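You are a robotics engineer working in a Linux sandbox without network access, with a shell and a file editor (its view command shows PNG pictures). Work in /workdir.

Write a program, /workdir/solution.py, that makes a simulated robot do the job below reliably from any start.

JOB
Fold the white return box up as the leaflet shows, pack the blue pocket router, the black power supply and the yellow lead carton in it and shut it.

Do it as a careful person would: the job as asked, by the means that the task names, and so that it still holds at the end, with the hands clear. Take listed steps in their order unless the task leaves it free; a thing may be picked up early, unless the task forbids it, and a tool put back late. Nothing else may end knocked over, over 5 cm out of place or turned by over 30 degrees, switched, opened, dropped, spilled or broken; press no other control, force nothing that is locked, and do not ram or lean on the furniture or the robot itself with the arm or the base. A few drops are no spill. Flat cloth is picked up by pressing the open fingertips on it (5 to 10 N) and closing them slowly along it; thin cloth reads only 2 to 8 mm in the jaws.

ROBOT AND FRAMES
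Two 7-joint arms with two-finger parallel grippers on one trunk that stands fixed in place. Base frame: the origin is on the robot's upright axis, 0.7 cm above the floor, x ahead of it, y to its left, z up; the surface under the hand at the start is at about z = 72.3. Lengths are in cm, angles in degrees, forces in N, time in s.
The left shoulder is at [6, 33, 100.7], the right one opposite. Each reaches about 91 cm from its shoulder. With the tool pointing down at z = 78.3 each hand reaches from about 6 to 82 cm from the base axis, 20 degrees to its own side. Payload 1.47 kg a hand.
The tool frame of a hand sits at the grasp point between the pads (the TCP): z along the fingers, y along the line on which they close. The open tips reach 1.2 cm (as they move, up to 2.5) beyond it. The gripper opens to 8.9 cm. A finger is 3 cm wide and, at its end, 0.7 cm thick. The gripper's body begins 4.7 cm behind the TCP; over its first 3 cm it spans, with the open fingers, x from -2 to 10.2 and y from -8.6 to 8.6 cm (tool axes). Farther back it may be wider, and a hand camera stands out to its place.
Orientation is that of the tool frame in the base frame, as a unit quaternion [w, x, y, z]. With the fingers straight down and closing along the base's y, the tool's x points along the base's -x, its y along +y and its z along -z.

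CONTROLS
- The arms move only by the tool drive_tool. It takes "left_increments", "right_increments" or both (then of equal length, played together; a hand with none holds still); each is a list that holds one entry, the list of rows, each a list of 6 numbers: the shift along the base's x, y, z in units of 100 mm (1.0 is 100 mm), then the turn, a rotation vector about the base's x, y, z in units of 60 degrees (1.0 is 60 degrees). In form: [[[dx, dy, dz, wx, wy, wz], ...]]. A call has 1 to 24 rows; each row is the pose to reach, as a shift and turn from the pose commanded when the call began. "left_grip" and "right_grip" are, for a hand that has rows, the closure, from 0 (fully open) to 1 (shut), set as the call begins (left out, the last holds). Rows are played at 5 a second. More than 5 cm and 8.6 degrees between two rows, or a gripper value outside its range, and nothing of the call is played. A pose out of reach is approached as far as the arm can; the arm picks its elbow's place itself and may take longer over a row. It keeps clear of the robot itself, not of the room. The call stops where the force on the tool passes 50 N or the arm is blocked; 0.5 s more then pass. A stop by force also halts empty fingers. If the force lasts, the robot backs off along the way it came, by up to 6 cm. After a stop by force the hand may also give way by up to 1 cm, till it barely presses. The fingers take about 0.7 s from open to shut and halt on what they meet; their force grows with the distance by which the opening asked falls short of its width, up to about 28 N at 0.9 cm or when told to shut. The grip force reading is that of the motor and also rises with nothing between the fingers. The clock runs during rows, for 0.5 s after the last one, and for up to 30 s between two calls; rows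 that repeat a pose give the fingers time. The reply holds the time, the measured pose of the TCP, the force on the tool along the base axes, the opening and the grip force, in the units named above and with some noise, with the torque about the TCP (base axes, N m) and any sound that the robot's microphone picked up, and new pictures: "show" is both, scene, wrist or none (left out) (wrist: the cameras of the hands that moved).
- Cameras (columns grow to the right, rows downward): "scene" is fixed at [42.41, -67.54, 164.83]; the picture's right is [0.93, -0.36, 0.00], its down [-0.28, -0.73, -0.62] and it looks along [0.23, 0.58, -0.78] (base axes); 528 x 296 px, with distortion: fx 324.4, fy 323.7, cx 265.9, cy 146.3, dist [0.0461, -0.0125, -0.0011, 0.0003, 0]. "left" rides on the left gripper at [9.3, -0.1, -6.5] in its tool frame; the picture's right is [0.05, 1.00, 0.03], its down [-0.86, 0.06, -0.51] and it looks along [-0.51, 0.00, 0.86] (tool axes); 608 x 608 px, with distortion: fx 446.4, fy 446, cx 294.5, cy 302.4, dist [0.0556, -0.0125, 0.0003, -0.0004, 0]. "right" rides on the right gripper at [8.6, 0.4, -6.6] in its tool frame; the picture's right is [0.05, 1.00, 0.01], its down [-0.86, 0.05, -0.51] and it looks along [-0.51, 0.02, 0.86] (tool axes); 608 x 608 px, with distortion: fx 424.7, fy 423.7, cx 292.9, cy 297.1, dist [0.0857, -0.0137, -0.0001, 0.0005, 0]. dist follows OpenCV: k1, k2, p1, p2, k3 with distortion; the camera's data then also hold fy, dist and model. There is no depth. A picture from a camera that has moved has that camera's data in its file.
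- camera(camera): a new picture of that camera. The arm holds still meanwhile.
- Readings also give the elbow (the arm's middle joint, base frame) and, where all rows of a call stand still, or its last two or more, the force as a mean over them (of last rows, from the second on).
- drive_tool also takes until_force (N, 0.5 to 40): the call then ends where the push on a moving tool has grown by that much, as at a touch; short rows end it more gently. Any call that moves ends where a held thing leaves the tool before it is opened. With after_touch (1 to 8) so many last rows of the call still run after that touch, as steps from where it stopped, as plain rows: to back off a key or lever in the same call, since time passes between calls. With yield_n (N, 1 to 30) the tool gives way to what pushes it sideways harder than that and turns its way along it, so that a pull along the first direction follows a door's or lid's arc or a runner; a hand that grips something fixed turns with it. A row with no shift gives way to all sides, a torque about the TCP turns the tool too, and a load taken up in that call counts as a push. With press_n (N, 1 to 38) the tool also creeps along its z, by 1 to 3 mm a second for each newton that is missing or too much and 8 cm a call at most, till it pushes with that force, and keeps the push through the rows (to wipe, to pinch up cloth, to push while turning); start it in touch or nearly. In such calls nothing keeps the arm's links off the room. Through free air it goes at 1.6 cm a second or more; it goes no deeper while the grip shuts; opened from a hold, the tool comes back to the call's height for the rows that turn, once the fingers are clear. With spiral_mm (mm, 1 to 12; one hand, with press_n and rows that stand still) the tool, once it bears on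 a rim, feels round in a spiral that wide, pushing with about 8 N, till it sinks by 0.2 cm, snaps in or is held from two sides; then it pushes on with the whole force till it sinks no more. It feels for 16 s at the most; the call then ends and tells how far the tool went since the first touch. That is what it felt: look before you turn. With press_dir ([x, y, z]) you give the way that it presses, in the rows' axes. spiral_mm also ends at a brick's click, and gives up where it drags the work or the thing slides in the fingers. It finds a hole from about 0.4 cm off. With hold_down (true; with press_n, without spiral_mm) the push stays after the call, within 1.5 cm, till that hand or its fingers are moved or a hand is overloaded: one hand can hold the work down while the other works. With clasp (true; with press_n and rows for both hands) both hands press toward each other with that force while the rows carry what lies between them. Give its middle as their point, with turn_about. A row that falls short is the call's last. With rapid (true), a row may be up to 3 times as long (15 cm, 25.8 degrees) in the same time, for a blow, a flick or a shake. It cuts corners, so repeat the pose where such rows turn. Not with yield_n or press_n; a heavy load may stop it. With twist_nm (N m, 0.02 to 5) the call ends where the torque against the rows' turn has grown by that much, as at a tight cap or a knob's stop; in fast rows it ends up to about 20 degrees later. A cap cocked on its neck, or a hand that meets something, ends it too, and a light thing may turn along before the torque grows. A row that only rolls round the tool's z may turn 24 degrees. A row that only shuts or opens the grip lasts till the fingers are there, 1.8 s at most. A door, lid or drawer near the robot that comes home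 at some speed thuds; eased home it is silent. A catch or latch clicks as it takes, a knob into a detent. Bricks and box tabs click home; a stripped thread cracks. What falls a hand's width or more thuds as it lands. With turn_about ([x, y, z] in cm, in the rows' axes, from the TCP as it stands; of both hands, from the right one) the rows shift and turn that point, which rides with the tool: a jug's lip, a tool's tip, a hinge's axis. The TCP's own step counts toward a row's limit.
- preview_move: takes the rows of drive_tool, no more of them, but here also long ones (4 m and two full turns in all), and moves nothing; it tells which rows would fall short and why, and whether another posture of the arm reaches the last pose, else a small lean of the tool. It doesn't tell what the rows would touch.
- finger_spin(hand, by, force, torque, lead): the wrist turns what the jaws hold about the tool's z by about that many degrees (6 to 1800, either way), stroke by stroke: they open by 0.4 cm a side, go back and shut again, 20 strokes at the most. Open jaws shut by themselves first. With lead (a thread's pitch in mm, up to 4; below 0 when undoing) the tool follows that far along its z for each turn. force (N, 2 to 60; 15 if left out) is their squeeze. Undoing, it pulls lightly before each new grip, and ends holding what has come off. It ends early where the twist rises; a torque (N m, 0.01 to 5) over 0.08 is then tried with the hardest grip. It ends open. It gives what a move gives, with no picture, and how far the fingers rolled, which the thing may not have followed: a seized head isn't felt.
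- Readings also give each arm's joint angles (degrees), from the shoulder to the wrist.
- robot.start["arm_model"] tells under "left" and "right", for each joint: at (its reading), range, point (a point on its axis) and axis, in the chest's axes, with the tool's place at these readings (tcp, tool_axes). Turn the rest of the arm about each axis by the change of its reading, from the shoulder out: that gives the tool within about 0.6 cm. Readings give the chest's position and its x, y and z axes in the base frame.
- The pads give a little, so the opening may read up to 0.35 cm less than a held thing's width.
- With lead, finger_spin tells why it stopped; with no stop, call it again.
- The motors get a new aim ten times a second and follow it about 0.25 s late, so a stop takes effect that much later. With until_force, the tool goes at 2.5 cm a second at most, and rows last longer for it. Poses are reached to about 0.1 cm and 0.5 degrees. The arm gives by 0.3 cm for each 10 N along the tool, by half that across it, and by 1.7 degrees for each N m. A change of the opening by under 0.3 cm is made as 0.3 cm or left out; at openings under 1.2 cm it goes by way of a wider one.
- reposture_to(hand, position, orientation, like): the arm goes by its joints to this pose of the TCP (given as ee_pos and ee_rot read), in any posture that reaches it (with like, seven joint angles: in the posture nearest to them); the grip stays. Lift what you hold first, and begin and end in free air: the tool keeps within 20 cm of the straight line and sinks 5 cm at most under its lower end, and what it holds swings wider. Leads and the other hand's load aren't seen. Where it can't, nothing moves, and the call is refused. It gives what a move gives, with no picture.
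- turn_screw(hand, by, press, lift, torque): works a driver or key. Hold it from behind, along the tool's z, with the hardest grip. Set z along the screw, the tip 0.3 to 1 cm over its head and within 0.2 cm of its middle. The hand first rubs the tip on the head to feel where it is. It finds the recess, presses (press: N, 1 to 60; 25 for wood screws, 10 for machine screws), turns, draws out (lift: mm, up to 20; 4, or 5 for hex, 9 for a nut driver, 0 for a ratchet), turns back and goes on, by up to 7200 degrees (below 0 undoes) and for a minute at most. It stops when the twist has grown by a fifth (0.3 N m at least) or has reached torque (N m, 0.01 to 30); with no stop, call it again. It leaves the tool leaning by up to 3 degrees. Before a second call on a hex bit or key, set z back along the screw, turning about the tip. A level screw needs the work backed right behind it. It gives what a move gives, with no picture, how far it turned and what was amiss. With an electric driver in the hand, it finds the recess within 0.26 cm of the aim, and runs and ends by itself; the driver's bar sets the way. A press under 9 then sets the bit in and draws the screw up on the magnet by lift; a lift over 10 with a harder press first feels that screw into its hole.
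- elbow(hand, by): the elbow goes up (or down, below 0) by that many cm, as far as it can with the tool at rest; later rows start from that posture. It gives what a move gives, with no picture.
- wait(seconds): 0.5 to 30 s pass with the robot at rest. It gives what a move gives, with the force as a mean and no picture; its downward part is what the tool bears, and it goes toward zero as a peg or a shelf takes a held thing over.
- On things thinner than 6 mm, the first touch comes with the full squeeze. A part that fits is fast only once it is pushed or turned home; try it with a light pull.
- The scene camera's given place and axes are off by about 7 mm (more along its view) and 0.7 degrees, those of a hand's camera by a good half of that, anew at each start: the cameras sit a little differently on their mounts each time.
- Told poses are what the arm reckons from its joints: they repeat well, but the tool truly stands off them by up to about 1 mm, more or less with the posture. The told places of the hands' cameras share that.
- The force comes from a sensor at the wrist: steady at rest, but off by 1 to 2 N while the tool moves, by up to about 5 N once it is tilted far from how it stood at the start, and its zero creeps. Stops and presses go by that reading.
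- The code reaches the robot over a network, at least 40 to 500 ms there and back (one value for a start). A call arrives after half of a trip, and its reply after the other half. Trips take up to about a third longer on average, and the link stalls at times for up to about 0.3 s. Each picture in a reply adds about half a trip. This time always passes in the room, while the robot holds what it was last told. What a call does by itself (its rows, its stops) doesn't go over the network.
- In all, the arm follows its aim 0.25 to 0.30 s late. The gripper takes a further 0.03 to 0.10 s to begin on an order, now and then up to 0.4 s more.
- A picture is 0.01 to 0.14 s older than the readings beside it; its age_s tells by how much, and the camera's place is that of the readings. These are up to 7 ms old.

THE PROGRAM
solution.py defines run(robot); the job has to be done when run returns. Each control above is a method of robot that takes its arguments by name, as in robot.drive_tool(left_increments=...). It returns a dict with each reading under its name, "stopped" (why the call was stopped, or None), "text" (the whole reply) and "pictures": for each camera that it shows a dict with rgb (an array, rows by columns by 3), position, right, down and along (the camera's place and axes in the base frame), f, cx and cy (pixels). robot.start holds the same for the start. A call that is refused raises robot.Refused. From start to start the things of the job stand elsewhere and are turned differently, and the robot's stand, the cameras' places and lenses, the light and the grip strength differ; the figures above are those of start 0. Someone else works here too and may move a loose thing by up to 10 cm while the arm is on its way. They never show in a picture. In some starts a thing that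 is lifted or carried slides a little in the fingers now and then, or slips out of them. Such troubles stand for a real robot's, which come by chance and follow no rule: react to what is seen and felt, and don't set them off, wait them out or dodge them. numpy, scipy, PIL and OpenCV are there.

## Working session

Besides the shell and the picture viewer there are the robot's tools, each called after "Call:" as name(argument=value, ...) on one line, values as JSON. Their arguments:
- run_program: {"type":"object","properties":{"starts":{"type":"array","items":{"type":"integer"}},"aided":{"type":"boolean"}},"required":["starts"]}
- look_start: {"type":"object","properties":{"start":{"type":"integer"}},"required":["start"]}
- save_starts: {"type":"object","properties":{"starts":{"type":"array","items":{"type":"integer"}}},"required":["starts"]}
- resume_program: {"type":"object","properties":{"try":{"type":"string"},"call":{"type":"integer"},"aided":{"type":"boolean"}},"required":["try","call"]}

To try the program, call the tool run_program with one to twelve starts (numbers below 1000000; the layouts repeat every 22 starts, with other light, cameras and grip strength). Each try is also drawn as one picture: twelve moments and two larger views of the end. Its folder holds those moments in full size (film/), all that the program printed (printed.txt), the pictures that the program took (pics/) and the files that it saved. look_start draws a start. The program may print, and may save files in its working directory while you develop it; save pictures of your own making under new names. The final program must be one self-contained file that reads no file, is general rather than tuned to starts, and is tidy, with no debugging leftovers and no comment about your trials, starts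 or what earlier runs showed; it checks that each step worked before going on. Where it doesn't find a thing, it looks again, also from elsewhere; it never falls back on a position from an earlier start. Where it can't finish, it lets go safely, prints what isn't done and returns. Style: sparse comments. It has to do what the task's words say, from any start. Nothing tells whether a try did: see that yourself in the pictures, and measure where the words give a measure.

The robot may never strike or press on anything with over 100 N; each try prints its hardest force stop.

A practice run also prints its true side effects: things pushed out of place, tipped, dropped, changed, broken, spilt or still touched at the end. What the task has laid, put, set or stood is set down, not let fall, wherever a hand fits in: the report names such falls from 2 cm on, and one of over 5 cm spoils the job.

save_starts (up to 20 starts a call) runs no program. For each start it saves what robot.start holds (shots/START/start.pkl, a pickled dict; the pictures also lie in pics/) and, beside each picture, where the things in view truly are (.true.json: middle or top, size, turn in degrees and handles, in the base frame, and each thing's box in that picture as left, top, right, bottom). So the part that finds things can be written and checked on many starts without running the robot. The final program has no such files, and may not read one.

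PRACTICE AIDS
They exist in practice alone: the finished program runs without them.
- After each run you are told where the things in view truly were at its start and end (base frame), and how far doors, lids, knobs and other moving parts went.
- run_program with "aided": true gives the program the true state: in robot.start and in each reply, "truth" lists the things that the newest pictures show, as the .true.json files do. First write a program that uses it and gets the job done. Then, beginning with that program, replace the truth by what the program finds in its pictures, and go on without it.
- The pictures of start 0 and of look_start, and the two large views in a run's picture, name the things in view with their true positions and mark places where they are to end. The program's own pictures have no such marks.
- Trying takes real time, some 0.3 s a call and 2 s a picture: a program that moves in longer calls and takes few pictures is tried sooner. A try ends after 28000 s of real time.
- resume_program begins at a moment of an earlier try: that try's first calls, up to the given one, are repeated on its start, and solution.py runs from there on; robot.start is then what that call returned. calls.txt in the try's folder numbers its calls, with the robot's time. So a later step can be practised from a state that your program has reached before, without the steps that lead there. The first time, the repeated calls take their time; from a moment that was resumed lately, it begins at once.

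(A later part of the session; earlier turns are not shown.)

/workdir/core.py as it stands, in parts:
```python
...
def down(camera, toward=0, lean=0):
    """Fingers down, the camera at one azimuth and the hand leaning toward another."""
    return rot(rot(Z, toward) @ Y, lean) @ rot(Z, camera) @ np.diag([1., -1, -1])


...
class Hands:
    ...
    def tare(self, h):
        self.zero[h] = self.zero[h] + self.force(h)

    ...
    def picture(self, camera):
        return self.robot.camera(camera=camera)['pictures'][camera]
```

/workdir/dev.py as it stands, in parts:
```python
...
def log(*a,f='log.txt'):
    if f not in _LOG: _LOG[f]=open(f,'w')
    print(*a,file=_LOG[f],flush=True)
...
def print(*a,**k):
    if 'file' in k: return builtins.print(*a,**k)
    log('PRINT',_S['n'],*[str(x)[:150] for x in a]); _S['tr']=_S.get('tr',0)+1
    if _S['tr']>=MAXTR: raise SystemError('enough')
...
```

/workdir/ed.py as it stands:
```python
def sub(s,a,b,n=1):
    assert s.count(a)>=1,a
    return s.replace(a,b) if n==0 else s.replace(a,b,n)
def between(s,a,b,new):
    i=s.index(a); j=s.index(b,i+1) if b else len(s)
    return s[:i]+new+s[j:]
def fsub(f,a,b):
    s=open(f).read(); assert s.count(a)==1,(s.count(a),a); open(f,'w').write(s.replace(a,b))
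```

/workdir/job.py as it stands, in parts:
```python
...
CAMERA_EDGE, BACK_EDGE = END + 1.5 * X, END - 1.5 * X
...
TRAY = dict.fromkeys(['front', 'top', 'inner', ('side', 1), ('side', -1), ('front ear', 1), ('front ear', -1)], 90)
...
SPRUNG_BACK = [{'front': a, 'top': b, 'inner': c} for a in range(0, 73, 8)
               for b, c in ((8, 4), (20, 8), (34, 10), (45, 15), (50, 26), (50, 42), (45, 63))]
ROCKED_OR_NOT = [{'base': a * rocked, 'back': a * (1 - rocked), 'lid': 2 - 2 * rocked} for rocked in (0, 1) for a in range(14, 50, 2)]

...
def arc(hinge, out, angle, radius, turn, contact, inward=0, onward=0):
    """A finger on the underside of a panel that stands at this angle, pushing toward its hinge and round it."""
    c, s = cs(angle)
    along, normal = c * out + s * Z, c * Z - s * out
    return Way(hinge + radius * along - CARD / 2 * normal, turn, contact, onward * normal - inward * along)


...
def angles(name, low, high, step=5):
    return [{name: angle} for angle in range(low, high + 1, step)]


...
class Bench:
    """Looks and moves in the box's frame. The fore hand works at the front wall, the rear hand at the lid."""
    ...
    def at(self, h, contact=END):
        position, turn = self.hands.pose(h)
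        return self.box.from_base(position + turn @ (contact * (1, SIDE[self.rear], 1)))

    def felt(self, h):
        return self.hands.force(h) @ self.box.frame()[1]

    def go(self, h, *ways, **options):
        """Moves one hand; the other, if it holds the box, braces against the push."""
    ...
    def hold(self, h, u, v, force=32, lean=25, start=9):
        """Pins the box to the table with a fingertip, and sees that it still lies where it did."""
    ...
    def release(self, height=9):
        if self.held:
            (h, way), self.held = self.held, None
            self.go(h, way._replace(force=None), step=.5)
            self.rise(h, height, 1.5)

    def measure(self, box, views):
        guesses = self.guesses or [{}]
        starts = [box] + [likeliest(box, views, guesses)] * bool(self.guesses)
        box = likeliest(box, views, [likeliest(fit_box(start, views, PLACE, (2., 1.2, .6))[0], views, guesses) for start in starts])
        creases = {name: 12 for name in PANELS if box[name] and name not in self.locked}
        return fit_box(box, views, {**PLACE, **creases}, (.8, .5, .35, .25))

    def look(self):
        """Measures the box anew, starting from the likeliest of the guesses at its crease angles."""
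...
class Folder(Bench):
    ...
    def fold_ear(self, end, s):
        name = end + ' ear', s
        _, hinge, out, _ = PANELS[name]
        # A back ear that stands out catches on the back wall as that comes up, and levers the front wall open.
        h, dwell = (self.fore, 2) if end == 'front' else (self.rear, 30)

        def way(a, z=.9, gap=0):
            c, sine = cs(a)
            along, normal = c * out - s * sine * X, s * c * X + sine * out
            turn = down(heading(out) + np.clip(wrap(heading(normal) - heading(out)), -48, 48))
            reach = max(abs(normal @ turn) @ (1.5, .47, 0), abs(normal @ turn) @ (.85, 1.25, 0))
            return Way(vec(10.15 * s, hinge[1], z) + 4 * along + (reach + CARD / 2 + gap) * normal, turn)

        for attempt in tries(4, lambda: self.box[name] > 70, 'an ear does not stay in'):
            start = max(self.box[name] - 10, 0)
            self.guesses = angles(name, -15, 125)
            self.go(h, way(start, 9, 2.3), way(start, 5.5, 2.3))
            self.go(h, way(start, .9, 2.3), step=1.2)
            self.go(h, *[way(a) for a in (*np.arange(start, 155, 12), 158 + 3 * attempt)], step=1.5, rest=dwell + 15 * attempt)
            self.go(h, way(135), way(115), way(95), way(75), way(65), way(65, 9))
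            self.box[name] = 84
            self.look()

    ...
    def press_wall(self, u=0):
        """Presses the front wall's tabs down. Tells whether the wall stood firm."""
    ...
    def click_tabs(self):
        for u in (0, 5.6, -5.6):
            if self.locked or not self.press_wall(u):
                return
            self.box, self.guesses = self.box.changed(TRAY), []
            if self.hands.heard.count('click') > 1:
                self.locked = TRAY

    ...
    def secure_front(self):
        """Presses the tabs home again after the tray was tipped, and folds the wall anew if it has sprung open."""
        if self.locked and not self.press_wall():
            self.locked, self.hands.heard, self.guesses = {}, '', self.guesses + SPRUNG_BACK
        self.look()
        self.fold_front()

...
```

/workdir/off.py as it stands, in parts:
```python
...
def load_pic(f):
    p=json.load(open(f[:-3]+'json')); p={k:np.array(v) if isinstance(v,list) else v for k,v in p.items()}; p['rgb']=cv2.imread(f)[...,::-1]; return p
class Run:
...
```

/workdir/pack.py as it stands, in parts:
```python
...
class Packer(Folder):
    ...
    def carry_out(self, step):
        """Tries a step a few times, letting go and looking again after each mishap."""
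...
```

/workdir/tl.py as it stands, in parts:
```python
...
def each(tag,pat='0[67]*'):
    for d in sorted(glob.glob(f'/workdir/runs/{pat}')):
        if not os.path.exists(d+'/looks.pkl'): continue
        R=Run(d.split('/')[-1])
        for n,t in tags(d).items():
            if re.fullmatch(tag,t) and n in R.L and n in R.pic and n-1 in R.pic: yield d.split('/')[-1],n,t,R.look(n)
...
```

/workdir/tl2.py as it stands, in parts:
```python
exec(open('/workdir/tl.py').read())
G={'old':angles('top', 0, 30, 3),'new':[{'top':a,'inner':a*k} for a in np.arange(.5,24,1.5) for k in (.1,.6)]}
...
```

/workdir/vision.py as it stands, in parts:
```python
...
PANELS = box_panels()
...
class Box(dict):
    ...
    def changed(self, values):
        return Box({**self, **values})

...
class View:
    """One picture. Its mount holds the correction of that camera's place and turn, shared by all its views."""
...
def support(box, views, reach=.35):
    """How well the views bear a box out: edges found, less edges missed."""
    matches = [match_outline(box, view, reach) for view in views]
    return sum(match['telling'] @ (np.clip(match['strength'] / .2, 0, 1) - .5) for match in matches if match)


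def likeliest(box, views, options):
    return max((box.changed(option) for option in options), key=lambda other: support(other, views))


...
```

```bash
cd /workdir && sed -n 1,300p vision.py
```

```text
def mirrored(half):
    return half + [(-u, v) for u, v in reversed(half)]


def box_panels():
    """The flat blank as name: (parent, point on the crease, way out from it, outline)."""
    panels = {
        'base': (None, (0, 8.15), (0, -1), mirrored([(10.15, -8.15), (10.15, 8.15)])),
        'front': ('base', (0, -8.15), (0, -1), mirrored([(10.3, -12.85), (10.3, -8.15)])),
        'top': ('front', (0, -12.85), (0, -1), mirrored([(9.85, -13.55), (9.85, -12.85)])),
        'inner': ('top', (0, -13.55), (0, -1), mirrored([(9.85, -18.05), (9.85, -13.55)])),
        'back': (None, (0, 8.15), (0, 1), mirrored([(10.15, 8.15), (10.15, 12.85)])),
        'lid': ('back', (0, 12.85), (0, 1), mirrored([(9.7, 12.85), (9.7, 28.15)])),
        'flap': ('lid', (0, 28.15), (0, 1), mirrored([(9.15, 28.15), (8., 32.)]))}
    for s in (1, -1):
        for name, parent, crease, out, outline in (
                ('side', 'base', (10.15, 0), (1, 0), [(10.15, -7.7), (14.85, -7.7), (14.85, 7.85), (10.15, 7.85)]),
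                ('front ear', ('side', s), (0, -7.7), (0, -1),
                 [(10.45, -13.87), (13.6, -13.87), (14.66, -11.9), (14.66, -7.7), (10.45, -7.7)]),
                ('back ear', ('side', s), (0, 7.85), (0, 1),
                 [(10.45, 7.85), (14.66, 7.85), (14.66, 11.3), (13.6, 13.2), (10.45, 13.2)]),
                ('wing', 'lid', (9.7, 0), (1, 0),
                 [(9.7, 13.4), (10.45, 13.5), (11.3, 14.1), (12.05, 14.9), (12.85, 16.2), (13.6, 17.7), (13.6, 26.), (9.7, 27.5)]),
                ('tab', 'inner', (0, -18.05), (0, -1), [(4.2, -18.35), (7., -18.35), (7.3, -18.05), (3.9, -18.05)])):
            panels[name, s] = parent, (s * crease[0], crease[1]), (s * out[0], out[1]), [(s * u, v) for u, v in outline[::s]]
    return {name: (parent, vec(*crease, .15), vec(*out, 0), np.array([(u, v, .15) for u, v in outline]))
            for name, (parent, crease, out, outline) in panels.items()}


PANELS = box_panels()


def edge_points(outline, spacing=.5):
    """Points along a flat outline, with the outward direction at each."""
    points, outward = [], []
    for a, b in zip(outline, np.roll(outline, -1, 0)):
        n = int(norm(b - a) / spacing)
        for t in (np.arange(n) + .5) / max(n, 1):
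            points.append(a + t * (b - a))
            outward.append(np.cross(b - a, Z) / norm(b - a))
    return np.array(points), np.array(outward)


def within(outline, points, margin=0.):
    """Which points lie in a convex, anticlockwise outline."""
    d = (np.roll(outline, -1, 0) - outline)[:, :2]
    n = d[:, ::-1] * [1, -1] / np.linalg.norm(d, axis=1)[:, None]
    return (points[..., :2] @ n.T - (outline[:, :2] * n).sum(1) < margin).all(-1)


EDGES = [edge_points(panel[3]) for panel in PANELS.values()]
EDGE_PANEL = np.concatenate([np.full(len(e[0]), i) for i, e in enumerate(EDGES)])
EDGE_POINT, EDGE_OUT = (np.concatenate(part) for part in zip(*EDGES))


def on_crease(name, points):
    creases = [(crease, out) for other, (parent, crease, out, _) in PANELS.items() if name in (other, parent)]
    return np.any([abs((points - crease) @ out) < .01 for crease, out in creases], 0)


EDGE_CUT = ~np.concatenate([on_crease(name, e[0]) for name, e in zip(PANELS, EDGES)])


class Box(dict):
    """Place (x, y, z, yaw) and crease angles. Its frame has u away from the robot and v toward the lid."""

    def __missing__(self, key):
        return 0.

    def changed(self, values):
        return Box({**self, **values})

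    def frame(self):
        c, s = cs(self['yaw'])
        m = np.sign(s) or 1
        return vec(self['x'], self['y'], self['z']), np.array([[m * s, c, 0], [-m * c, s, 0], [0, 0, 1]])

    def to_base(self, p):
        origin, axes = self.frame()
        return origin + np.asarray(p, float) @ axes.T

    def from_base(self, p):
        origin, axes = self.frame()
        return (p - origin) @ axes

    def apart(self, other):
        return max(norm(self.to_base(v * Y) - other.to_base(v * Y)) for v in (-10, 25))

    def placements(self):
        placed = {None: self.frame()}
        for name, (parent, crease, out, _) in PANELS.items():
            t, R = placed[parent]
            if self[name]:
                Q = rot((out[1], -out[0], 0), self[name])
                t, R = t + R @ (crease - Q @ crease), R @ Q
            placed[name] = t, R
        return tuple(np.array(part) for part in zip(*[placed[name] for name in PANELS]))

    def rim(self):
        t, R = (part[EDGE_PANEL] for part in self.placements())
        return t + np.einsum('nij,nj->ni', R, EDGE_POINT)

    def height(self):
        return self.rim()[:, 2].max() - self['z']

    def passing_height(self, point):
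        """How high a thing must be carried at this point for it and the hand to clear the box."""
        x, y, z = (self.rim() - vec(*point[:2], self['z'])).T
        return max(3.3, *(1.1 * z + 1.3 - 2 * np.maximum(np.hypot(x, y) - 9, 0)))

    def first_hit(self, eye, points):
        """Where each ray from the eye first meets the card, as a share of the way to its point."""
        first = np.full(len(points), np.inf)
        for t, R, panel in zip(*self.placements(), PANELS.values()):
            e, d = (eye - t) @ R, (points - eye) @ R
            share = (.15 + .15 * np.sign(e[2] - .15) - e[2]) / np.where(abs(d[:, 2]) < 1e-9, 1e-9, d[:, 2])
            hit = (share > 0) & within(panel[3], e + share[:, None] * d, .02)
            first = np.minimum(first, np.where(hit, share, np.inf))
        return first


class View:
    """One picture. Its mount holds the correction of that camera's place and turn, shared by all its views."""

    def __init__(self, name, picture, mount, pose=None, opening=0.):
        self.name, self.data, self.mount = name, picture, mount
        self.axes = np.array([picture['right'], picture['down'], picture['along']]).T
        self.rgb = cv2.GaussianBlur(picture['rgb'].astype('f4'), (0, 0), .8) + 4
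        self.light = self.rgb @ np.float32([.1, .2, .7])
        self.clear = np.zeros(self.light.shape, 'f4')
        self.clear[3:-3, 3:-3] = 1
        if pose is not None:
            self.hide_fingers(pose, opening / 2)

    def hide_fingers(self, pose, gap):
        slabs = [(2.7, gap - .3, gap + 1.6, 1.9), (-1.2, gap - .3, gap + 2., 2.),
                 (-2.4, gap - 2, gap + 4.5, 2.4), (-4.7, -.1, gap + 7, 2.6)]
        for s in (1, -1):
            for pair in zip(slabs, slabs[1:]):
                corners = [(x, s * y, z) for z, y0, y1, half in pair for y in (y0, y1) for x in (half, -half)]
                pixels = self.project(pose[0] + np.array(corners) @ pose[1].T)
                cv2.fillConvexPoly(self.clear, cv2.convexHull(np.int32(pixels)), 0)

    def eye(self):
        return self.data['position'] + self.axes @ self.mount[:3]

    def turned_axes(self):
        return self.axes @ from_rotvec(np.radians(self.mount[3:]))

    def project(self, points):
        c = self.data
        d = (points - self.eye()) @ self.turned_axes()
        x, y = (d[..., i] / np.maximum(d[..., 2], .1) for i in (0, 1))
        r2 = np.minimum(x * x + y * y, 2)
        k1, k2, p1, p2, k3 = c.get('dist', np.zeros(5))
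        g = 1 + r2 * (k1 + r2 * (k2 + r2 * k3))
        return np.stack([c['f'] * (x * g + 2 * p1 * x * y + p2 * (r2 + 2 * x * x)) + c['cx'],
                         c.get('fy', c['f']) * (y * g + p1 * (r2 + 2 * y * y) + 2 * p2 * x * y) + c['cy']], -1)

    def sample(self, image, pixels):
        pixels = np.clip(pixels, -9, 9999).astype('f4')
        return cv2.remap(image, pixels[..., 0], pixels[..., 1], cv2.INTER_LINEAR, borderMode=cv2.BORDER_REPLICATE)

    def plan(self, points):
        """The colours on a grid of points, and where they can be seen."""
        pixels = self.project(points)
        return self.sample(self.rgb, pixels), self.sample(self.clear, pixels) > .99

    def find_edges(self, image, pixels, normals, reach):
        """Where the image falls most steeply along each normal, and by what share of its level."""
        steps = np.arange(-int(reach.max()) - 2, int(reach.max()) + 3)
        lines = pixels[:, None] + steps[:, None] * normals[:, None]
        profile = self.sample(image, lines)
        fall = profile[:, :-2] - profile[:, 2:]
        off = abs(steps[1:-1]) / reach[:, None]
        clear = ((self.sample(self.clear, lines)[:, 1:-1] > .99) | (off > 1)).all(1)
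        rows, best = np.arange(len(fall)), np.clip(np.argmax(fall * (1 - .5 * off ** 2) * (off <= 1), 1), 1, fall.shape[1] - 2)
        a, b, c = (fall[rows, best + k] for k in (-1, 0, 1))
        shift = steps[1:-1][best] + np.clip(.5 * (c - a) / np.maximum(2 * b - a - c, 1e-6), -1, 1)
        return pixels + shift[:, None] * normals, b / profile[rows, best] * ((b >= a) & (b >= c)), clear


def grid(xs, ys, z):
    return np.stack(np.broadcast_arrays(xs[:, None], ys[None], z), -1)


def evened_gradient(image, scale):
    """The gradient, with strong and faint edges made alike."""
    g = np.stack(np.gradient(cv2.GaussianBlur(image, (0, 0), .8)), -1)
    size = np.linalg.norm(g, axis=-1, keepdims=True)
    return g * size / (size ** 2 + scale ** 2)


def slopes(views, points, feature, scale):
    """The mean over the views of a feature's gradient on the table."""
    total, count = 0, 0
    for view in views:
        rgb, seen = view.plan(points)
        seen = cv2.erode(np.uint8(seen), np.ones((5, 5)))[..., None]
        total, count = total + seen * evened_gradient(feature(np.log(rgb)), scale), count + seen
    return np.float32(total / np.maximum(count, 1))


def search_blank(views, z):
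    """The flat blank's rough place: where its outline best meets edges from light to dark."""
    xs, ys = np.arange(0, 112, .5), np.arange(-80, 80, .5)
    field = cv2.GaussianBlur(slopes(views, grid(xs, ys, z + .3), lambda c: c[..., 2], .06), (0, 0), 2)[::2, ::2]
    outer = ~np.any([within(panel[3], EDGE_POINT + 1.2 * EDGE_OUT, .3) for panel in PANELS.values()], 0)
    points, outward = EDGE_POINT[outer][::2] - 7 * Y, EDGE_OUT[outer][::2]
    best = -np.inf, None
    for yaw in np.arange(-178.5, 180, 3):
        R = rot(Z, yaw - 90)
        score = -sum(field[30 + i:82 + i, 30 + j:130 + j] @ n[:2]
                     for (i, j, _), n in zip(np.int32(np.round(points @ R.T)), np.float32(outward @ R.T)))
        i, j = np.unravel_index(score.argmax(), score.shape)
        if score[i, j] > best[0]:
            x, y, _ = vec(30 + i, j - 50, 0) - 7 * R @ Y
            best = score[i, j], Box(x=x, y=y, z=z, yaw=yaw)
    return best[1]


def visible_edges(box, view):
    """The box's outline and the dark cut edges of its raised panels, as they should appear in the picture."""
    t, R = (part[EDGE_PANEL] for part in box.placements())
    eye = view.eye()
    facing = np.einsum('ni,ni->n', eye - t, R[:, :, 2]) - .15
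    local = EDGE_POINT + .15 * np.sign(facing)[:, None] * Z
    points, out = t + np.einsum('nij,nj->ni', R, local), np.einsum('nij,nj->ni', R, EDGE_OUT)
    distance = np.linalg.norm(points - eye, axis=1)
    along = np.cross(R[:, :, 2], out)
    across = np.cross(along, points - eye)
    across *= (np.sign(np.einsum('ni,ni->n', across, out)) / np.linalg.norm(across, axis=1))[:, None]
    use = box.first_hit(eye, points) > 1 - .4 / distance
    outline = np.all([np.isinf(box.first_hit(eye, points + beyond * across)) for beyond in (.3, .7)], 0)
    dark = EDGE_CUT & (np.einsum('ni,ni->n', eye - points, out) / distance > .5) & (points[:, 2] > box['z'] + 1.5)
    use &= dark | (outline & (abs(facing) / distance > .1))
    pixels = view.project(points)
    use &= view.sample(view.clear, pixels[None])[0] > .99
    pixels, points = pixels[use], points[use]
    normals = (view.project(points + .1 * along[use]) - pixels)[:, ::-1] * [1, -1]
    sense = np.sign(((view.project(points + .1 * across[use]) - pixels) * normals).sum(1))
    normals *= (sense / np.linalg.norm(normals, axis=1))[:, None]
    return dict(panel=EDGE_PANEL[use], local=local[use], distance=distance[use], points=points, pixels=pixels, normals=normals,
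                telling=(.5 + .5 * EDGE_CUT + 1.5 * dark)[use])


def match_outline(box, view, reach):
    """Pairs the box's edges with edges in the picture."""
    edges = visible_edges(box, view)
    if not len(edges['panel']):
        return None
    reach = np.maximum(3, reach * view.data['f'] / edges['distance'])
    edges['found'], edges['strength'], clear = view.find_edges(view.light, edges['pixels'], edges['normals'], reach)
    edges['weight'] = np.clip(edges['strength'] / .06 - .5, 0, 1)
    return {key: values[clear] for key, values in edges.items()}


def search_near(box, views):
    """The rough place of a box that has been pushed aside."""
    shifts = grid(np.arange(-11, 12.), np.arange(-11, 12.), 0).reshape(-1, 1, 3)
    boxes = [box.changed({'yaw': box['yaw'] + turn}) for turn in range(-24, 25, 3)]
    scores = np.zeros((len(boxes), len(shifts)))
    for view in views:
        field = cv2.GaussianBlur(evened_gradient(np.log(view.light), .02) * view.clear[..., None], (0, 0), 8)
        for score, turned in zip(scores, boxes):
            edges = visible_edges(turned, view)
            if len(edges['panel']):
                score -= (view.sample(field, view.project(edges['points'] + shifts)) * edges['normals'][:, ::-1]).sum((1, 2))
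    i, j = np.unravel_index(scores.argmax(), scores.shape)
    return boxes[i].changed({'x': box['x'] + shifts[j, 0, 0], 'y': box['y'] + shifts[j, 0, 1]})


def misfit(box, view, match):
    t, R = (part[match['panel']] for part in box.placements())
    return ((view.project(t + np.einsum('nij,nj->ni', R, match['local'])) - match['found']) * match['normals']).sum(1)


def robust_step(residuals, x, weight, spread, scale):
    """One Gauss-Newton step that discounts outliers; spread tells how far each unknown may be from zero."""
    r = residuals(x)
    J = np.array([(residuals(x + d) - r) / .01 for d in np.eye(len(x)) * .01]).T
    step = np.zeros(len(x))
    for _ in range(5):
        w = weight / (1 + ((r + J @ step) / scale) ** 2) ** 2 / (2 * scale) ** 2
        step = -np.linalg.solve(J.T @ (w[:, None] * J) + np.diag(spread ** -2.), J.T @ (w * r) + x / spread ** 2)
    return x + step


def fit_box(box, views, free, reaches=(1.5, 1., .6, .4, .25), calibrate=False):
    """Fits the free values (name: spread) to the views. Also gives the share of the outline that was found."""
    mounts = list({view.name: view.mount for view in views}.values()) if calibrate else []
    spread = np.array(list(free.values()) + [.4] * 6 * len(mounts))
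    x = np.concatenate([np.zeros(len(free))] + mounts)

    def apply(x):
        for mount, values in zip(mounts, x[len(free):].reshape(-1, 6)):
            mount[:] = values
        return box.changed({name: box[name] + d for name, d in zip(free, x)})

    def residuals(x):
```

```bash
cd /workdir && sed -n 300,345p vision.py; cat off.py; cat tl.py; cat seq.py; sed -n 255,290p runs/087_start1044/calls.txt | cut -c1-140; ls runs/090_start1044 runs/090_start1044/pics | head -40
```

```text
    def residuals(x):
        now = apply(x)
        return np.concatenate([misfit(now, view, match) for view, match in matches])

    for reach in reaches:
        matches = [(view, match_outline(apply(x), view, reach)) for view in views]
        matches = [(view, match) for view, match in matches if match]
        if sum(len(match['panel']) for _, match in matches) < 30:
            return box, 0.
        weight = np.concatenate([match['weight'] for _, match in matches])
        x = robust_step(residuals, x, weight, spread, max(1.5, 8 * reach))
    return apply(x), float(np.mean((abs(residuals(x)) < 2) * weight))


def support(box, views, reach=.35):
    """How well the views bear a box out: edges found, less edges missed."""
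    matches = [match_outline(box, view, reach) for view in views]
    return sum(match['telling'] @ (np.clip(match['strength'] / .2, 0, 1) - .5) for match in matches if match)


def likeliest(box, views, options):
    return max((box.changed(option) for option in options), key=lambda other: support(other, views))


def on_blank(box, points, margin):
    return np.any([within(panel[3], box.from_base(points), margin) for panel in PANELS.values()], 0)


def find_table_edge(views, box):
    """The line at which the colour round the blank begins in all views alike: a point on it and the way in."""
    xs, ys = np.arange(5, 75, .4), np.arange(-60, 60, .4)
    points = grid(xs, ys, box['z'])
    bare = ~on_blank(box, points, .5)
    table = bare & on_blank(box, points, 7) & (points[..., 0] > box['x'] - 8)
    starts, slants = np.arange(10, box['x'] - 6, .2), np.arange(-.3, .3, .004)
    rows = np.clip(np.round((starts[:, None, None] + slants[:, None] * ys - xs[0]) / .4), 0, len(xs) - 1).astype(int)
    score = 0
    for view in views:
        rgb, seen = view.plan(points)
        if (table & seen).any():
            tint = np.log(rgb) @ np.float32([[1, 0, 0], [-1, 1, .15], [0, -1, 0]])
            unlike = np.clip(np.linalg.norm(tint - np.median(tint[table & seen], 0), axis=-1), .06, .35)
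            rise = evened_gradient(-unlike, .03)[..., 0] * cv2.erode(np.uint8(seen & bare), np.ones((5, 5)))
            score = score + np.sqrt(np.maximum(rise[rows, np.arange(len(ys))].sum(-1), 0))
    i, j = np.unravel_index(score.argmax(), score.shape)
    return vec(starts[i], 0, box['z']), vec(1, -slants[j], 0) / np.hypot(1, slants[j])
"offline access to the looks of a run"
import pickle,glob,json,zlib,base64,re,sys
exec(''.join(open(f'/workdir/{n}.py').read()+'\n' for n in ('core','vision','job','pack')))
np.set_printoptions(precision=2,suppress=True,linewidth=200)
TN={'front':'front wall','top':'wall top','inner':'inner wall','back':'back wall','lid':'lid','flap':'lid flap'}
def tname(rear,n):
    if isinstance(n,str): return TN.get(n)
    return ('right ' if n[1]*SIDE[rear]>0 else 'left ')+{'wing':'lid wing'}.get(n[0],n[0])
def load_pic(f):
    p=json.load(open(f[:-3]+'json')); p={k:np.array(v) if isinstance(v,list) else v for k,v in p.items()}; p['rgb']=cv2.imread(f)[...,::-1]; return p
class Run:
    def __init__(s,name):
        s.d=glob.glob(f'/workdir/runs/{name}*')[0] if '_' not in name else f'/workdir/runs/{name}'
        s.L={l['n']:l for l in pickle.load(open(s.d+'/looks.pkl','rb'))}
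        cams=[int(l.split()[0]) for l in open(s.d+'/calls.txt') if l.split()[0].isdigit() and 'camera' in l]
        fs=[f for f in sorted(glob.glob(s.d+'/pics/*.png'),key=lambda f:int(f.split('/')[-1].split('_')[0])) if '/000_' not in f]
        s.pic=dict(zip(cams[::-1],fs[::-1]))
    def look(s,n):
        l=s.L[n]; st=pickle.loads(zlib.decompress(base64.b64decode(l['state'])))
        views=[View(h,load_pic(s.pic[k]),st['mounts'][h],*l['poses'][h]) for h,k in (('left',n-1),('right',n))]
        box=Box(l['after']); true=box.changed({p:l['T'][tname(st['rear'],p)]['now'] for p in PANELS if tname(st['rear'],p) in l['T']})
        return views,box,true,st,l
def draw(view,box,im=None,col=(0,255,0),k=2,reach=.35):
    if im is None: im=cv2.resize(view.data['rgb'][...,::-1].copy(),None,fx=k,fy=k,interpolation=cv2.INTER_CUBIC)
    m=match_outline(box,view,reach)
    if m:
        for p,w in zip(m['pixels'],m['weight']): cv2.circle(im,tuple(np.int32((p+.5)*k)),2,col if w>.5 else (0,0,255),-1)
    return im
"offline: re-measure the looks of one step with given guesses"
exec(open('/workdir/off.py').read())
import os
def tags(d):
    return {int(m[1]):m[2] for l in open(d+'/calls.log') for m in [re.match(r'(\d+) (\w+) t\d+ q',l)] if m}
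def each(tag,pat='0[67]*'):
    for d in sorted(glob.glob(f'/workdir/runs/{pat}')):
        if not os.path.exists(d+'/looks.pkl'): continue
        R=Run(d.split('/')[-1])
        for n,t in tags(d).items():
            if re.fullmatch(tag,t) and n in R.L and n in R.pic and n-1 in R.pic: yield d.split('/')[-1],n,t,R.look(n)
class J: measure=Bench.measure
import sys,glob,cv2,numpy as np,os
run,h,a,b=sys.argv[1:5]
P=[p for p in sorted(glob.glob(f'runs/{run}/pics/*_{h}.png')) if int(a)<=int(os.path.basename(p)[:3])<=int(b)]
T=[]
for p in P:
    t=cv2.resize(cv2.imread(p),(250,250),interpolation=cv2.INTER_AREA);cv2.putText(t,os.path.basename(p)[:3],(5,20),0,.6,(0,255,255),2);T.append(t)
while len(T)%6:T.append(T[0]*0)
cv2.imwrite('seq.png',np.vstack([np.hstack(T[i:i+6]) for i in range(0,len(T),6)]))
255 527.4 s drive_tool
256 529.0 s drive_tool
257 530.6 s drive_tool
258 532.5 s drive_tool
259 533.5 s drive_tool
260 534.5 s drive_tool
261 536.8 s drive_tool
262 536.9 s camera
263 537.0 s camera
264 539.3 s drive_tool
265 543.1 s drive_tool
266 544.2 s drive_tool
267 547.2 s drive_tool
268 548.4 s drive_tool
269 548.5 s camera
270 548.6 s camera
271 551.2 s drive_tool
272 553.0 s drive_tool
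273 557.3 s drive_tool
274 560.4 s drive_tool
275 562.0 s drive_tool
276 563.8 s drive_tool
277 564.9 s drive_tool
278 565.9 s drive_tool
279 568.0 s drive_tool
280 568.0 s camera
281 568.2 s camera
282 572.8 s drive_tool
283 576.8 s drive_tool
284 577.8 s drive_tool
285 580.1 s drive_tool
286 581.5 s drive_tool
287 581.6 s camera
288 581.7 s camera
289 584.2 s drive_tool
290 585.8 s drive_tool
runs/090_start1044:
calls.log
calls.txt
film
film.png
joints.log
log.txt
looks.pkl
pics
printed.txt
solution.py

runs/090_start1044/pics:
329_left.json
329_left.png
330_right.json
330_right.png
334_left.json
334_left.png
335_right.json
335_right.png
340_left.json
340_left.png
341_right.json
341_right.png
345_left.json
345_left.png
346_right.json
346_right.png
350_left.json
350_left.png
351_right.json
351_right.png
354_left.json
354_left.png
355_right.json
355_right.png
361_left.json
361_left.png
362_right.json
```

```bash
cd /workdir && python3 - <<'E'
import glob,cv2,numpy as np
def pics(d):
    cams=[int(l.split()[0]) for l in open(d+'/calls.txt') if l.split()[0].isdigit() and 'camera' in l]
    fs=[f for f in sorted(glob.glob(d+'/pics/*.png'),key=lambda f:int(f.split('/')[-1].split('_')[0])) if '/000_' not in f]
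    return dict(zip(cams[::-1],fs[::-1]))
p=pics('runs/087_start1044')
fs=[p[269],p[270],p[280],p[281],'runs/090_start1044/pics/329_left.png','runs/090_start1044/pics/330_right.png']
print(fs)
T=[cv2.resize(cv2.imread(f),(400,400),interpolation=cv2.INTER_AREA) for f in fs]
cv2.imwrite('v/cmp090.png',np.vstack([np.hstack(T[0::2]),np.hstack(T[1::2])]))
E
```

```text
['runs/087_start1044/pics/310_left.png', 'runs/087_start1044/pics/311_right.png', 'runs/087_start1044/pics/322_left.png', 'runs/087_start1044/pics/323_right.png', 'runs/090_start1044/pics/329_left.png', 'runs/090_start1044/pics/330_right.png']
```

View /workdir/v/cmp090.png

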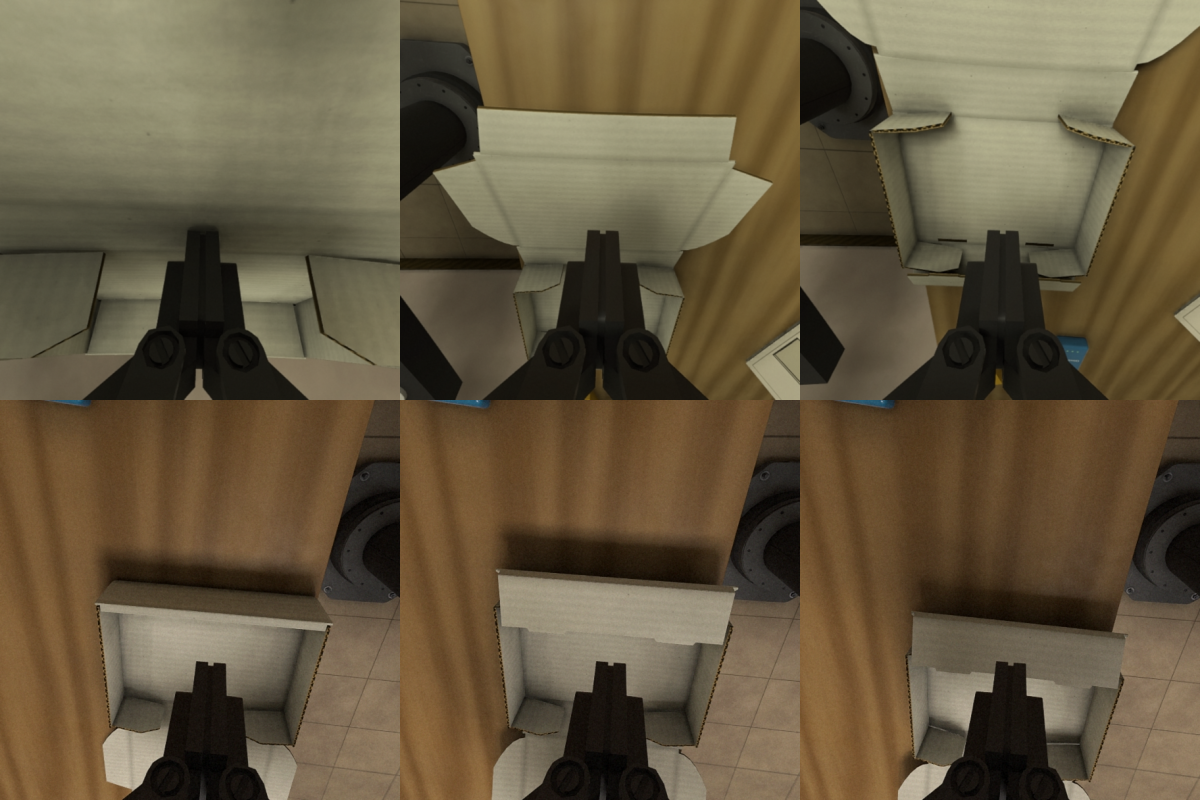

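```bash
cd /workdir && cat > exp_lb2.py <<'E'
def tr3(tag):
    _S['T']={}; job.hands.picture(job.fore); job.hands.picture(job.rear); T=_S['T']
    log(tag,job.at(job.fore)[1:],np.round(job.felt(job.fore),1),[T.get(n,{}).get('now') for n in ('front wall','wall top','inner wall','left side','right side','back wall','left back ear','right back ear')])
job.carry_out(job.fold_ears); job.carry_out(job.fold_front); tr3('start')
def way(a, gap=0, push=0):
    return arc(PANELS['back'][1], -Y, a + 8, 16.6 + gap, down(-90, -90, 20), BACK_EDGE, push)
job.hold(job.rear, 0, 10.8, 30, 28)
job.go(job.fore, way(20, 4), way(0, 1), step=2); job.hands.tare(job.fore)
job.go(job.fore, way(0, 0, 9), step=.4, rest=1); tr3('push')
for a in range(8,57,8):
    job.go(job.fore, way(a-4, 0, 9), way(a, 0, 9)); tr3(a)
job.go(job.fore, *[way(a, 0, 7) for a in range(56, 35, -4)]); tr3('36')
job.go(job.fore, *[way(a, 0, 7) for a in range(32, 19, -4)]); tr3('20')
job.go(job.fore, way(20, .5), way(20, 3)); tr3('off')
job.release(); job.guesses=angles('back',0,30,2); job.look()
E
./B 088_start1044:172 "$(cat exp_lb2.py)" && echo ok
```

```text
ok
```

Call:
resume_program(try="088_start1044", call=172, aided=true)

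```text
start 1044: the program ran to its end; ended at 587 s after 145 calls; force stops 0; side effects: none; picture: runs/091_start1044/film.png
truly, at the start (base frame, cm): white return box middle [57.0, 3.6, 73.5], turned -38.0 degrees; blue pocket router middle [55.5, -31.1, 74.4], turned 172.0 degrees; white return box inside top [57.1, 3.8, 73.7], turned -38.0 degrees; black power supply middle [52.5, 43.5, 74.5], turned 79.0 degrees; yellow lead carton middle [47.3, -25.7, 74.5], turned 14.0 degrees; white return box left lid wing middle [60.9, 27.1, 73.5], turned to 0.0 degrees (shut 90.0, open 0.0); white return box left back ear middle [53.7, 19.6, 73.5], turned to 0.0 degrees (shut 90.0, open 0.0); white return box lid middle [69.7, 19.7, 73.5], turned to 0.0 degrees (shut 90.0, open 0.0); white return box back wall middle [63.5, 11.9, 73.5], turned to -0.0 degrees (shut 90.0, open 0.0); white return box lid flap middle [75.6, 27.2, 73.5], turned to 0.0 degrees (shut 90.0, open 0.0); white return box left side middle [47.2, 11.4, 73.5], turned to 0.0 degrees (shut 90.0, open 0.0); white return box right lid wing middle [78.9, 12.8, 73.5], turned to 0.0 degrees (shut 90.0, open 0.0); white return box inner wall middle [47.1, -8.8, 73.5], turned to 0.0 degrees (shut 90.0, open 0.0); white return box wall top middle [48.8, -6.7, 73.5], turned to -0.0 degrees (shut 90.0, open 0.0); white return box right back ear middle [73.3, 4.1, 73.5], turned to 0.0 degrees (shut 90.0, open 0.0); white return box front wall middle [50.4, -4.6, 73.5], turned to -0.0 degrees (shut 90.0, open 0.0)
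truly, at the end (base frame, cm): white return box middle [51.7, -9.1, 73.5], turned -4.0 degrees; blue pocket router middle [62.5, -36.9, 74.4], turned 172.0 degrees; white return box inside top [51.7, -8.9, 73.7], turned -4.0 degrees; black power supply middle [52.5, 43.5, 74.5], turned 79.0 degrees; yellow lead carton middle [47.6, -41.9, 74.5], turned 14.0 degrees; white return box lid flap middle [54.0, 19.7, 80.7], turned to 0.0 degrees (shut 90.0, open 0.0); white return box wall top middle [51.1, -16.9, 78.2], turned to 90.4 degrees (shut 90.0, open 0.0); white return box lid middle [53.3, 10.7, 77.6], turned to -0.2 degrees (shut 90.0, open 0.0); white return box front wall middle [51.1, -17.3, 75.9], turned to 89.4 degrees (shut 90.0, open 0.0); white return box inner wall middle [51.2, -16.6, 75.9], turned to 88.7 degrees (shut 90.0, open 0.0); white return box left front ear middle [43.9, -16.4, 75.9], turned to 89.6 degrees (shut 90.0, open 0.0); white return box left lid wing middle [41.8, 11.9, 77.7], turned to 0.0 degrees (shut 90.0, open 0.0); white return box right lid wing middle [64.8, 10.1, 77.7], turned to 0.0 degrees (shut 90.0, open 0.0); white return box right side middle [61.9, -9.9, 75.9], turned to 89.8 degrees (shut 90.0, open 0.0); white return box left side middle [41.6, -8.3, 75.9], turned to 89.8 degrees (shut 90.0, open 0.0); white return box back wall middle [52.5, 1.3, 74.3], turned to 19.2 degrees (shut 90.0, open 0.0)
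truly, parts that move: white return box left lid wing turns from 90 (shut) to 0 (open) degrees: 0 at the start, 0 to 0 on the way, 0 at the end; white return box left back ear turns from 90 (shut) to 0 (open) degrees: 0 at the start, -27.9 to 159.4 on the way, 92.7 at the end; white return box lid turns from 90 (shut) to 0 (open) degrees: 0 at the start, -0.4 to 0.2 on the way, -0.2 at the end; white return box back wall turns from 90 (shut) to 0 (open) degrees: -0 at the start, -0 to 55.3 on the way, 19.2 at the end; white return box lid flap turns from 90 (shut) to 0 (open) degrees: 0 at the start, 0 to 0 on the way, 0 at the end; white return box left side turns from 90 (shut) to 0 (open) degrees: 0 at the start, 0 to 146.7 on the way, 89.8 at the end; white return box right lid wing turns from 90 (shut) to 0 (open) degrees: 0 at the start, 0 to 0 on the way, 0 at the end; white return box inner wall turns from 90 (shut) to 0 (open) degrees: 0 at the start, 0 to 108.5 on the way, 88.7 at the end
```

```bash
cd /workdir && cat runs/091_start1044/log.txt | cut -c1-220
```

```text
180 hold t364 q0.93 (51.6,-8.9,86.1) err[-0.22  0.09  0.05]-0.13 side+ 82/84 fear+ 77/82 bear+ -15/-13 side- 83/84 fear- 81/82 bear- -14/-13
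190 fold_ear t387 q0.90 (51.6,-8.9,86.0) err[-0.22  0.1   0.05]-0.16 bear+ 91/90
200 fold_ear t412 q0.78 (51.6,-9.0,86.1) err[-0.23  0.04  0.05]-0.13 bear- 95/94
206 fold_ears t420 q0.79 (51.7,-9.0,86.1) err[-0.19  0.02  0.05]-0.11
213 hold t431 q0.82 (51.7,-9.0,85.9) err[-0.1   0.    0.05]-0.08 fear+ 80/82
226 fold_front t454 q0.71 (51.7,-8.9,86.1) err[-0.2   0.14  0.05]-0.10 top 5/9 inner 5/2
  ! 259 press_wall:1071 F[-0.21 -7.7   4.9 ][-4.1 -5.2 27. ] B[-0.18  5.14  0.78][ 0.2  1.3 28.1] {'heard': 'click, click'}
267 fold_front t548 q0.72 (51.6,-9.0,86.0) err[-0.19  0.03  0.05]-0.02 front 90/89 top 90/90 inner 90/89 side+ 90/90 fear+ 90/90 side- 90/90 fear- 90/90
start [-12.06  16.94] [-0.1 -0.1 -0.1] [89.4, 90.5, 88.6, 89.9, 89.8, -0.0, None, None]
push [-9.64  1.93] [-2.5 -8.9  3. ] [90.5, 90.4, 88.7, 89.8, 89.8, -0.0, 93.5, 90.1]
8 [-9.23  3.98] [-0.3 -9.1  0.8] [90.5, 90.4, 88.7, 89.8, 89.8, 7.6, 93.5, 90.0]
16 [-8.48  6.17] [-0.  -8.2  1.7] [90.5, 90.4, 88.7, 89.8, 89.8, 15.4, 93.3, 89.9]
24 [-7.43  8.2 ] [-0.9 -7.9  3.1] [90.5, 90.4, 88.7, 89.8, 89.8, 23.2, 93.2, 89.7]
32 [-6.1  10.08] [-1.1 -7.4  4.1] [90.5, 90.4, 88.7, 89.8, 89.8, 31.3, 93.0, 89.6]
40 [-4.49 11.78] [ 0.5 -6.4  4.7] [90.5, 90.4, 88.7, 89.8, 89.8, 39.4, 92.9, 89.5]
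48 [-2.65 13.26] [ 1.4 -4.8  4.6] [90.5, 90.4, 88.7, 89.8, 89.8, 47.5, 92.8, 89.4]
56 [-0.72 14.43] [ 0.  -4.2  5.8] [90.5, 90.4, 88.7, 89.8, 89.8, 55.3, 92.7, 89.3]
36 [-5.27 11.01] [-0.2 -4.7  3.9] [90.5, 90.4, 88.7, 89.8, 89.8, 35.6, 92.7, 89.3]
20 [-7.96  7.26] [-0.5 -5.5  2.6] [90.5, 90.4, 88.7, 89.8, 89.8, 19.5, 92.7, 89.3]
off [-10.57   8.72] [-0.1  0.3 -0.4] [89.4, 90.4, 88.7, 89.8, 89.8, 18.6, 92.7, 89.3]
317 resumed t587 q0.66 (51.6,-9.0,86.1) err[-0.21  0.07  0.05]-0.01 back 19/19
```

```bash
cd /workdir; for d in runs/0[5-8]*; do [ -f $d/log.txt ] && { s=$(grep ' fold_ear ' $d/log.txt | grep -o 'bear[+-] [0-9][0-9/]*' | tr '\n' ' '); [ -n "$s" ] && echo "$(basename $d) $s"; }; done; grep -n "slot\|class Thing" -A0 vision.py; sed -n '/^def things_to_pack/,/^def /p' vision.py
```

```text
050_start11 bear+ 80/82 bear- 82/82 
050_start2 bear+ 55/83 bear+ 60/92 bear+ 70/97 bear- 75/82 
051_start0 bear+ 86/84 bear- 84/82 
051_start11 bear+ 83/81 bear- 84/83 
053_start0 bear+ 84/82 bear- 35/82 bear- 45/92 bear- 40/97 bear- 35/99 bear- 40/99 bear- 35/99 bear- 40/100 
053_start11 bear+ 83/82 bear- 84/82 
054_start0 bear+ 86/84 bear- 84/82 
054_start11 bear+ 83/82 bear- 84/82 
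054_start13 bear+ 84/82 bear- 86/83 
054_start16 bear+ 83/81 bear- 84/83 
058_start11 bear+ 82/81 bear- 85/83 
058_start13 bear+ 85/83 bear- 85/83 
058_start17 bear+ 83/81 bear- 83/82 
058_start19 bear+ 86/84 bear- 85/83 
058_start2 bear+ 86/83 bear- 83/82 
058_start20 bear+ 86/84 bear- 83/81 
063_start122 bear+ 82/81 bear- 85/83 
067_start114 bear+ 82/81 bear- 85/83 
067_start131 bear+ 82/80 bear- 84/82 
069_start110 bear+ 82/80 bear- 83/81 
069_start111 bear+ 83/81 bear- 83/82 
069_start115 bear+ 87/85 bear- 84/82 
069_start125 bear+ 84/82 bear- 85/82 
070_start310 bear+ 86/84 bear- 85/82 
070_start311 bear+ 86/84 bear- 83/81 
070_start314 bear+ 84/82 bear- 84/82 
070_start315 bear+ 83/81 bear- 84/82 
070_start316 bear+ 86/84 bear- 86/83 
070_start317 bear+ 82/80 bear- 83/82 
071_start318 bear+ 82/80 bear- 82/81 
071_start319 bear+ 83/82 bear- 85/82 
071_start322 bear+ 84/82 bear- 83/81 
071_start325 bear+ 81/80 bear- 84/83 
071_start326 bear+ 83/81 bear- 84/82 
071_start327 bear+ 87/84 bear- 82/81 
071_start328 bear+ 84/82 bear- 84/82 
074_start1007 bear+ 84/82 bear- 84/82 
084_start1023 bear+ 84/82 bear- 86/83 
084_start1030 bear+ 83/81 bear- 83/82 
088_start1044 bear+ 81/80 bear- 84/82 
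348:class Thing:
--
351:    def __init__(self, name, length, width, cues, slot, across):
352:        self.name, self.usual, self.cues, self.slot, self.across = name, vec(length, width), cues, slot, across
def things_to_pack():
    return [Thing('blue pocket router', 8.2, 5.6, {blue: .25}, (-4.6, .3), False),
            Thing('black power supply', 5.6, 4., {black: .7, glossy_black: -.2}, (3.6, -2.5), True),
            Thing('yellow lead carton', 9., 4.5, {yellow: .25, orange: .3}, (3.55, 3.1), True)]


def blobs(like, least, usable, seen, area):
```

```bash
cd /workdir && cat > tl3.py <<'E'
exec(open('/workdir/tl.py').read())
import time
for d,n,t,(views,box,true,st,l) in each('loosen_back|rock_forward|raise_back','0[678]*'):
    t0=time.time()
    a=support(box.changed(TRAY),views); o=likeliest(box,views,SPRUNG_BACK); b=support(o,views)
    print(d,n,t,f"tray {a:.0f} sprung {b:.0f} d {a-b:.0f}",o['front'],o['top'],o['inner'],'true',true['top'],true['inner'],round(time.time()-t0,1))
E
python3 tl3.py 2>&1 | awk '{print $1,$3,$9,$10,$11,$12,$14,$15}' | sort -k3 -n | head -24; python3 - <<'E'
exec(open('/workdir/off.py').read())
R=Run('091_start1044'); n=max(R.L); views,box,true,st,l=R.look(n)
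v=[View(h,load_pic(f'/workdir/runs/087_start1044/pics/{f}'),st['mounts'][h],*l['poses'][h]) for h,f in (('left','322_left.png'),('right','323_right.png'))]
class J: measure=Bench.measure; guesses=angles('back',0,30,2); locked=TRAY
b,q=J().measure(box.changed({'back':0}),v); print(q,b['x'],b['y'],b['back'],box['x'],box['y'])
o=likeliest(b,v,SPRUNG_BACK); print('sprung case',support(b,v),support(o,v),o['front'],o['top'],o['inner'])
E
```

```text
070_start315 raise_back -7 64 45 63 84.6 94.5
071_start318 raise_back -0 64 45 63 76.9 102.0
070_start311 rock_forward 2 64 20 8 86.4 92.7
070_start315 rock_forward 2 64 20 8 84.6 94.5
071_start328 loosen_back 2 64 20 8 86.7 92.4
070_start314 rock_forward 3 64 20 8 88.5 90.6
070_start310 raise_back 4 64 20 8 88.8 90.3
071_start322 rock_forward 4 64 45 63 88.7 90.4
084_start1023 raise_back 4 64 20 8 88.2 90.9
070_start315 loosen_back 5 64 20 8 84.6 94.5
070_start315 rock_forward 5 64 20 8 88.8 90.3
071_start319 rock_forward 5 64 20 8 89.2 89.9
071_start326 rock_forward 5 64 20 8 88.7 90.5
071_start328 rock_forward 5 64 20 8 86.7 92.4
070_start311 loosen_back 6 64 20 8 86.4 92.7
070_start317 rock_forward 6 72 45 63 78.1 100.9
071_start327 loosen_back 6 64 20 8 83.1 96.0
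069_start111 loosen_back 7 64 20 8 81.0 98.1
070_start310 loosen_back 7 64 20 8 88.8 90.3
070_start310 rock_forward 7 64 20 8 88.9 90.2
070_start311 rock_forward 7 64 20 8 89.4 89.7
070_start314 rock_forward 7 64 20 8 87.8 91.3
070_start317 rock_forward 7 72 45 63 89.3 89.8
071_start318 rock_forward 7 72 45 63 88.9 90.2
0.39742302894592285 51.65459436864259 -8.781893142135033 20.495721715696636 51.644403744094866 -9.044856679019365
sprung case 53.998131439089775 84.69752497971058 56 45 63
```

```bash
cd /workdir && cat > tl3.py <<'E'
exec(open('/workdir/tl.py').read())
SP={'front':42,'top':54,'inner':60}
for d,n,t,(views,box,true,st,l) in each('loosen_back|rock_forward|raise_back|lid_pinned','0[678]*'):
    a=support(box.changed(TRAY),views); b=support(box.changed(SP),views)
    print(d,t,round(a-b))
E
python3 tl3.py > /tmp/o.txt 2>&1; for t in loosen_back rock_forward raise_back lid_pinned; do echo $t $(grep $t /tmp/o.txt | awk '{print $3}' | sort -n | tr '\n' ' '); done; python3 - <<'E'
exec(open('/workdir/off.py').read())
R=Run('091_start1044'); n=max(R.L); views,box,true,st,l=R.look(n)
v=[View(h,load_pic(f'/workdir/runs/087_start1044/pics/{f}'),st['mounts'][h],*l['poses'][h]) for h,f in (('left','322_left.png'),('right','323_right.png'))]
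class J: measure=Bench.measure; guesses=angles('back',0,30,2); locked=TRAY
b,q=J().measure(box.changed({'back':0}),v)
print(support(b,v),[round(support(b.changed({'front':a,'top':54,'inner':60}),v)) for a in range(30,60,4)])
SP={'front':42,'top':54,'inner':60}
J.guesses=[{**a,**w} for a in angles('back',0,30,2) for w in (TRAY,SP)]
b,q=J().measure(box.changed({'back':0}),v); print(q,b['x'],b['y'],b['back'],b['front'])
E
```

```text
loosen_back 22 22 24 24 27 27 28 28 29 29 30 30 31 33 34 34 34 35 37 37 38 38 41
rock_forward 21 21 22 22 24 25 25 26 26 27 27 27 28 29 29 29 29 30 30 30 30 30 30 31 31 32 32 32 33 33 33 34 34 34 35 35 36 37 37 37 38 38 45
raise_back 17 21 23 23 24 25 26 29 30 30 31 31 31 32 33 34 34 34 34 34 35 36 37
lid_pinned 11 13 13 14 16 16 16 17 18 19 19 20 20 20 20 20 21 21 22 22 22 22 22 22 22 22 23 23 23 23 23 24 24 24 24 25 25 25 25 26 26 26 26 26 27 27 27 28 28 28 29 29 29 29 32 33 34 34 34 36 37 37 37 38 38 38 38 39 42
53.998131439089775 [59, 70, 70, 71, 72, 91, 91, 85]
0.47393330931663513 51.68726955698437 -8.790605827341846 20.470488840908164 42
```

```bash
cd /workdir && python3 - <<'E'
from ed import fsub
fsub('job.py',"""ROCKED_OR_NOT =""","""SPRUNG_OPEN = {'front': 42, 'top': 54, 'inner': 60}
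ROCKED_OR_NOT =""")
fsub('job.py',"""        if self.locked and not self.press_wall():
            self.locked, self.hands.heard, self.guesses = {}, '', self.guesses + SPRUNG_BACK
        self.look()
""","""        self.guesses = [{**guess, **wall} for guess in self.guesses or [{}] for wall in (TRAY, SPRUNG_OPEN)]
        self.look()
        if self.box['front'] < 80 or not self.press_wall():
            self.box, self.locked, self.hands.heard = self.box.changed(SPRUNG_OPEN), {}, ''
        self.look()
""")
fsub('job.py',"self.box, self.guesses = self.box.changed(TRAY), []","self.box, self.guesses = self.box.changed(TRAY), angles('back', 0, int(self.box['back']), 2)")
fsub('job.py',"(self.rear, 30)\n","(self.rear, 14)\n")
E
grep -n "resumed" -A12 runs/090_start1044/solution.py | tail -14 | cut -c1-240
```

```text
1689:        if 'BLOB' in globals(): resumed(restore(Spy(robot),BLOB))
1690-        else: _run(Spy(robot))
1691-    except Exception: log(traceback.format_exc()[-500:] if "enough" not in traceback.format_exc()[-30:] else "ABORT")
1692-
1693-BLOB=[([52.68, 4.0, 92.83, 50.9, -20.99, 92.86], 'eJztnQl8lNXZ9ofFsAsKgiBLFA2LgEjYFzPPiTCyhC3IZoBASAiyBJOAAgKDgbAFQZNqob42frRYf69afLEqtjXDaz/8ULQobnQztBZqBaXih0qtfNf/mRmZDDOTmTAu/V7m97uKfc6znOec67nv69znnDvuuj+47k2H/VtR1rmk1sKykX8sqTMr7
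1694:def resumed(job):
1695-    job.held=None; job.hands.aim={h:job.hands.pose(h) for h in SIDE}
1696-    job.box=job.box.changed(TRAY); job.locked=TRAY; job.guesses=angles("back",0,30,2)
1697-    for st in (job.secure_front,job.raise_back,job.fold_wings,job.fold_flap,job.rock_forward): log("STEP",st.__name__,job.carry_out(st))
```

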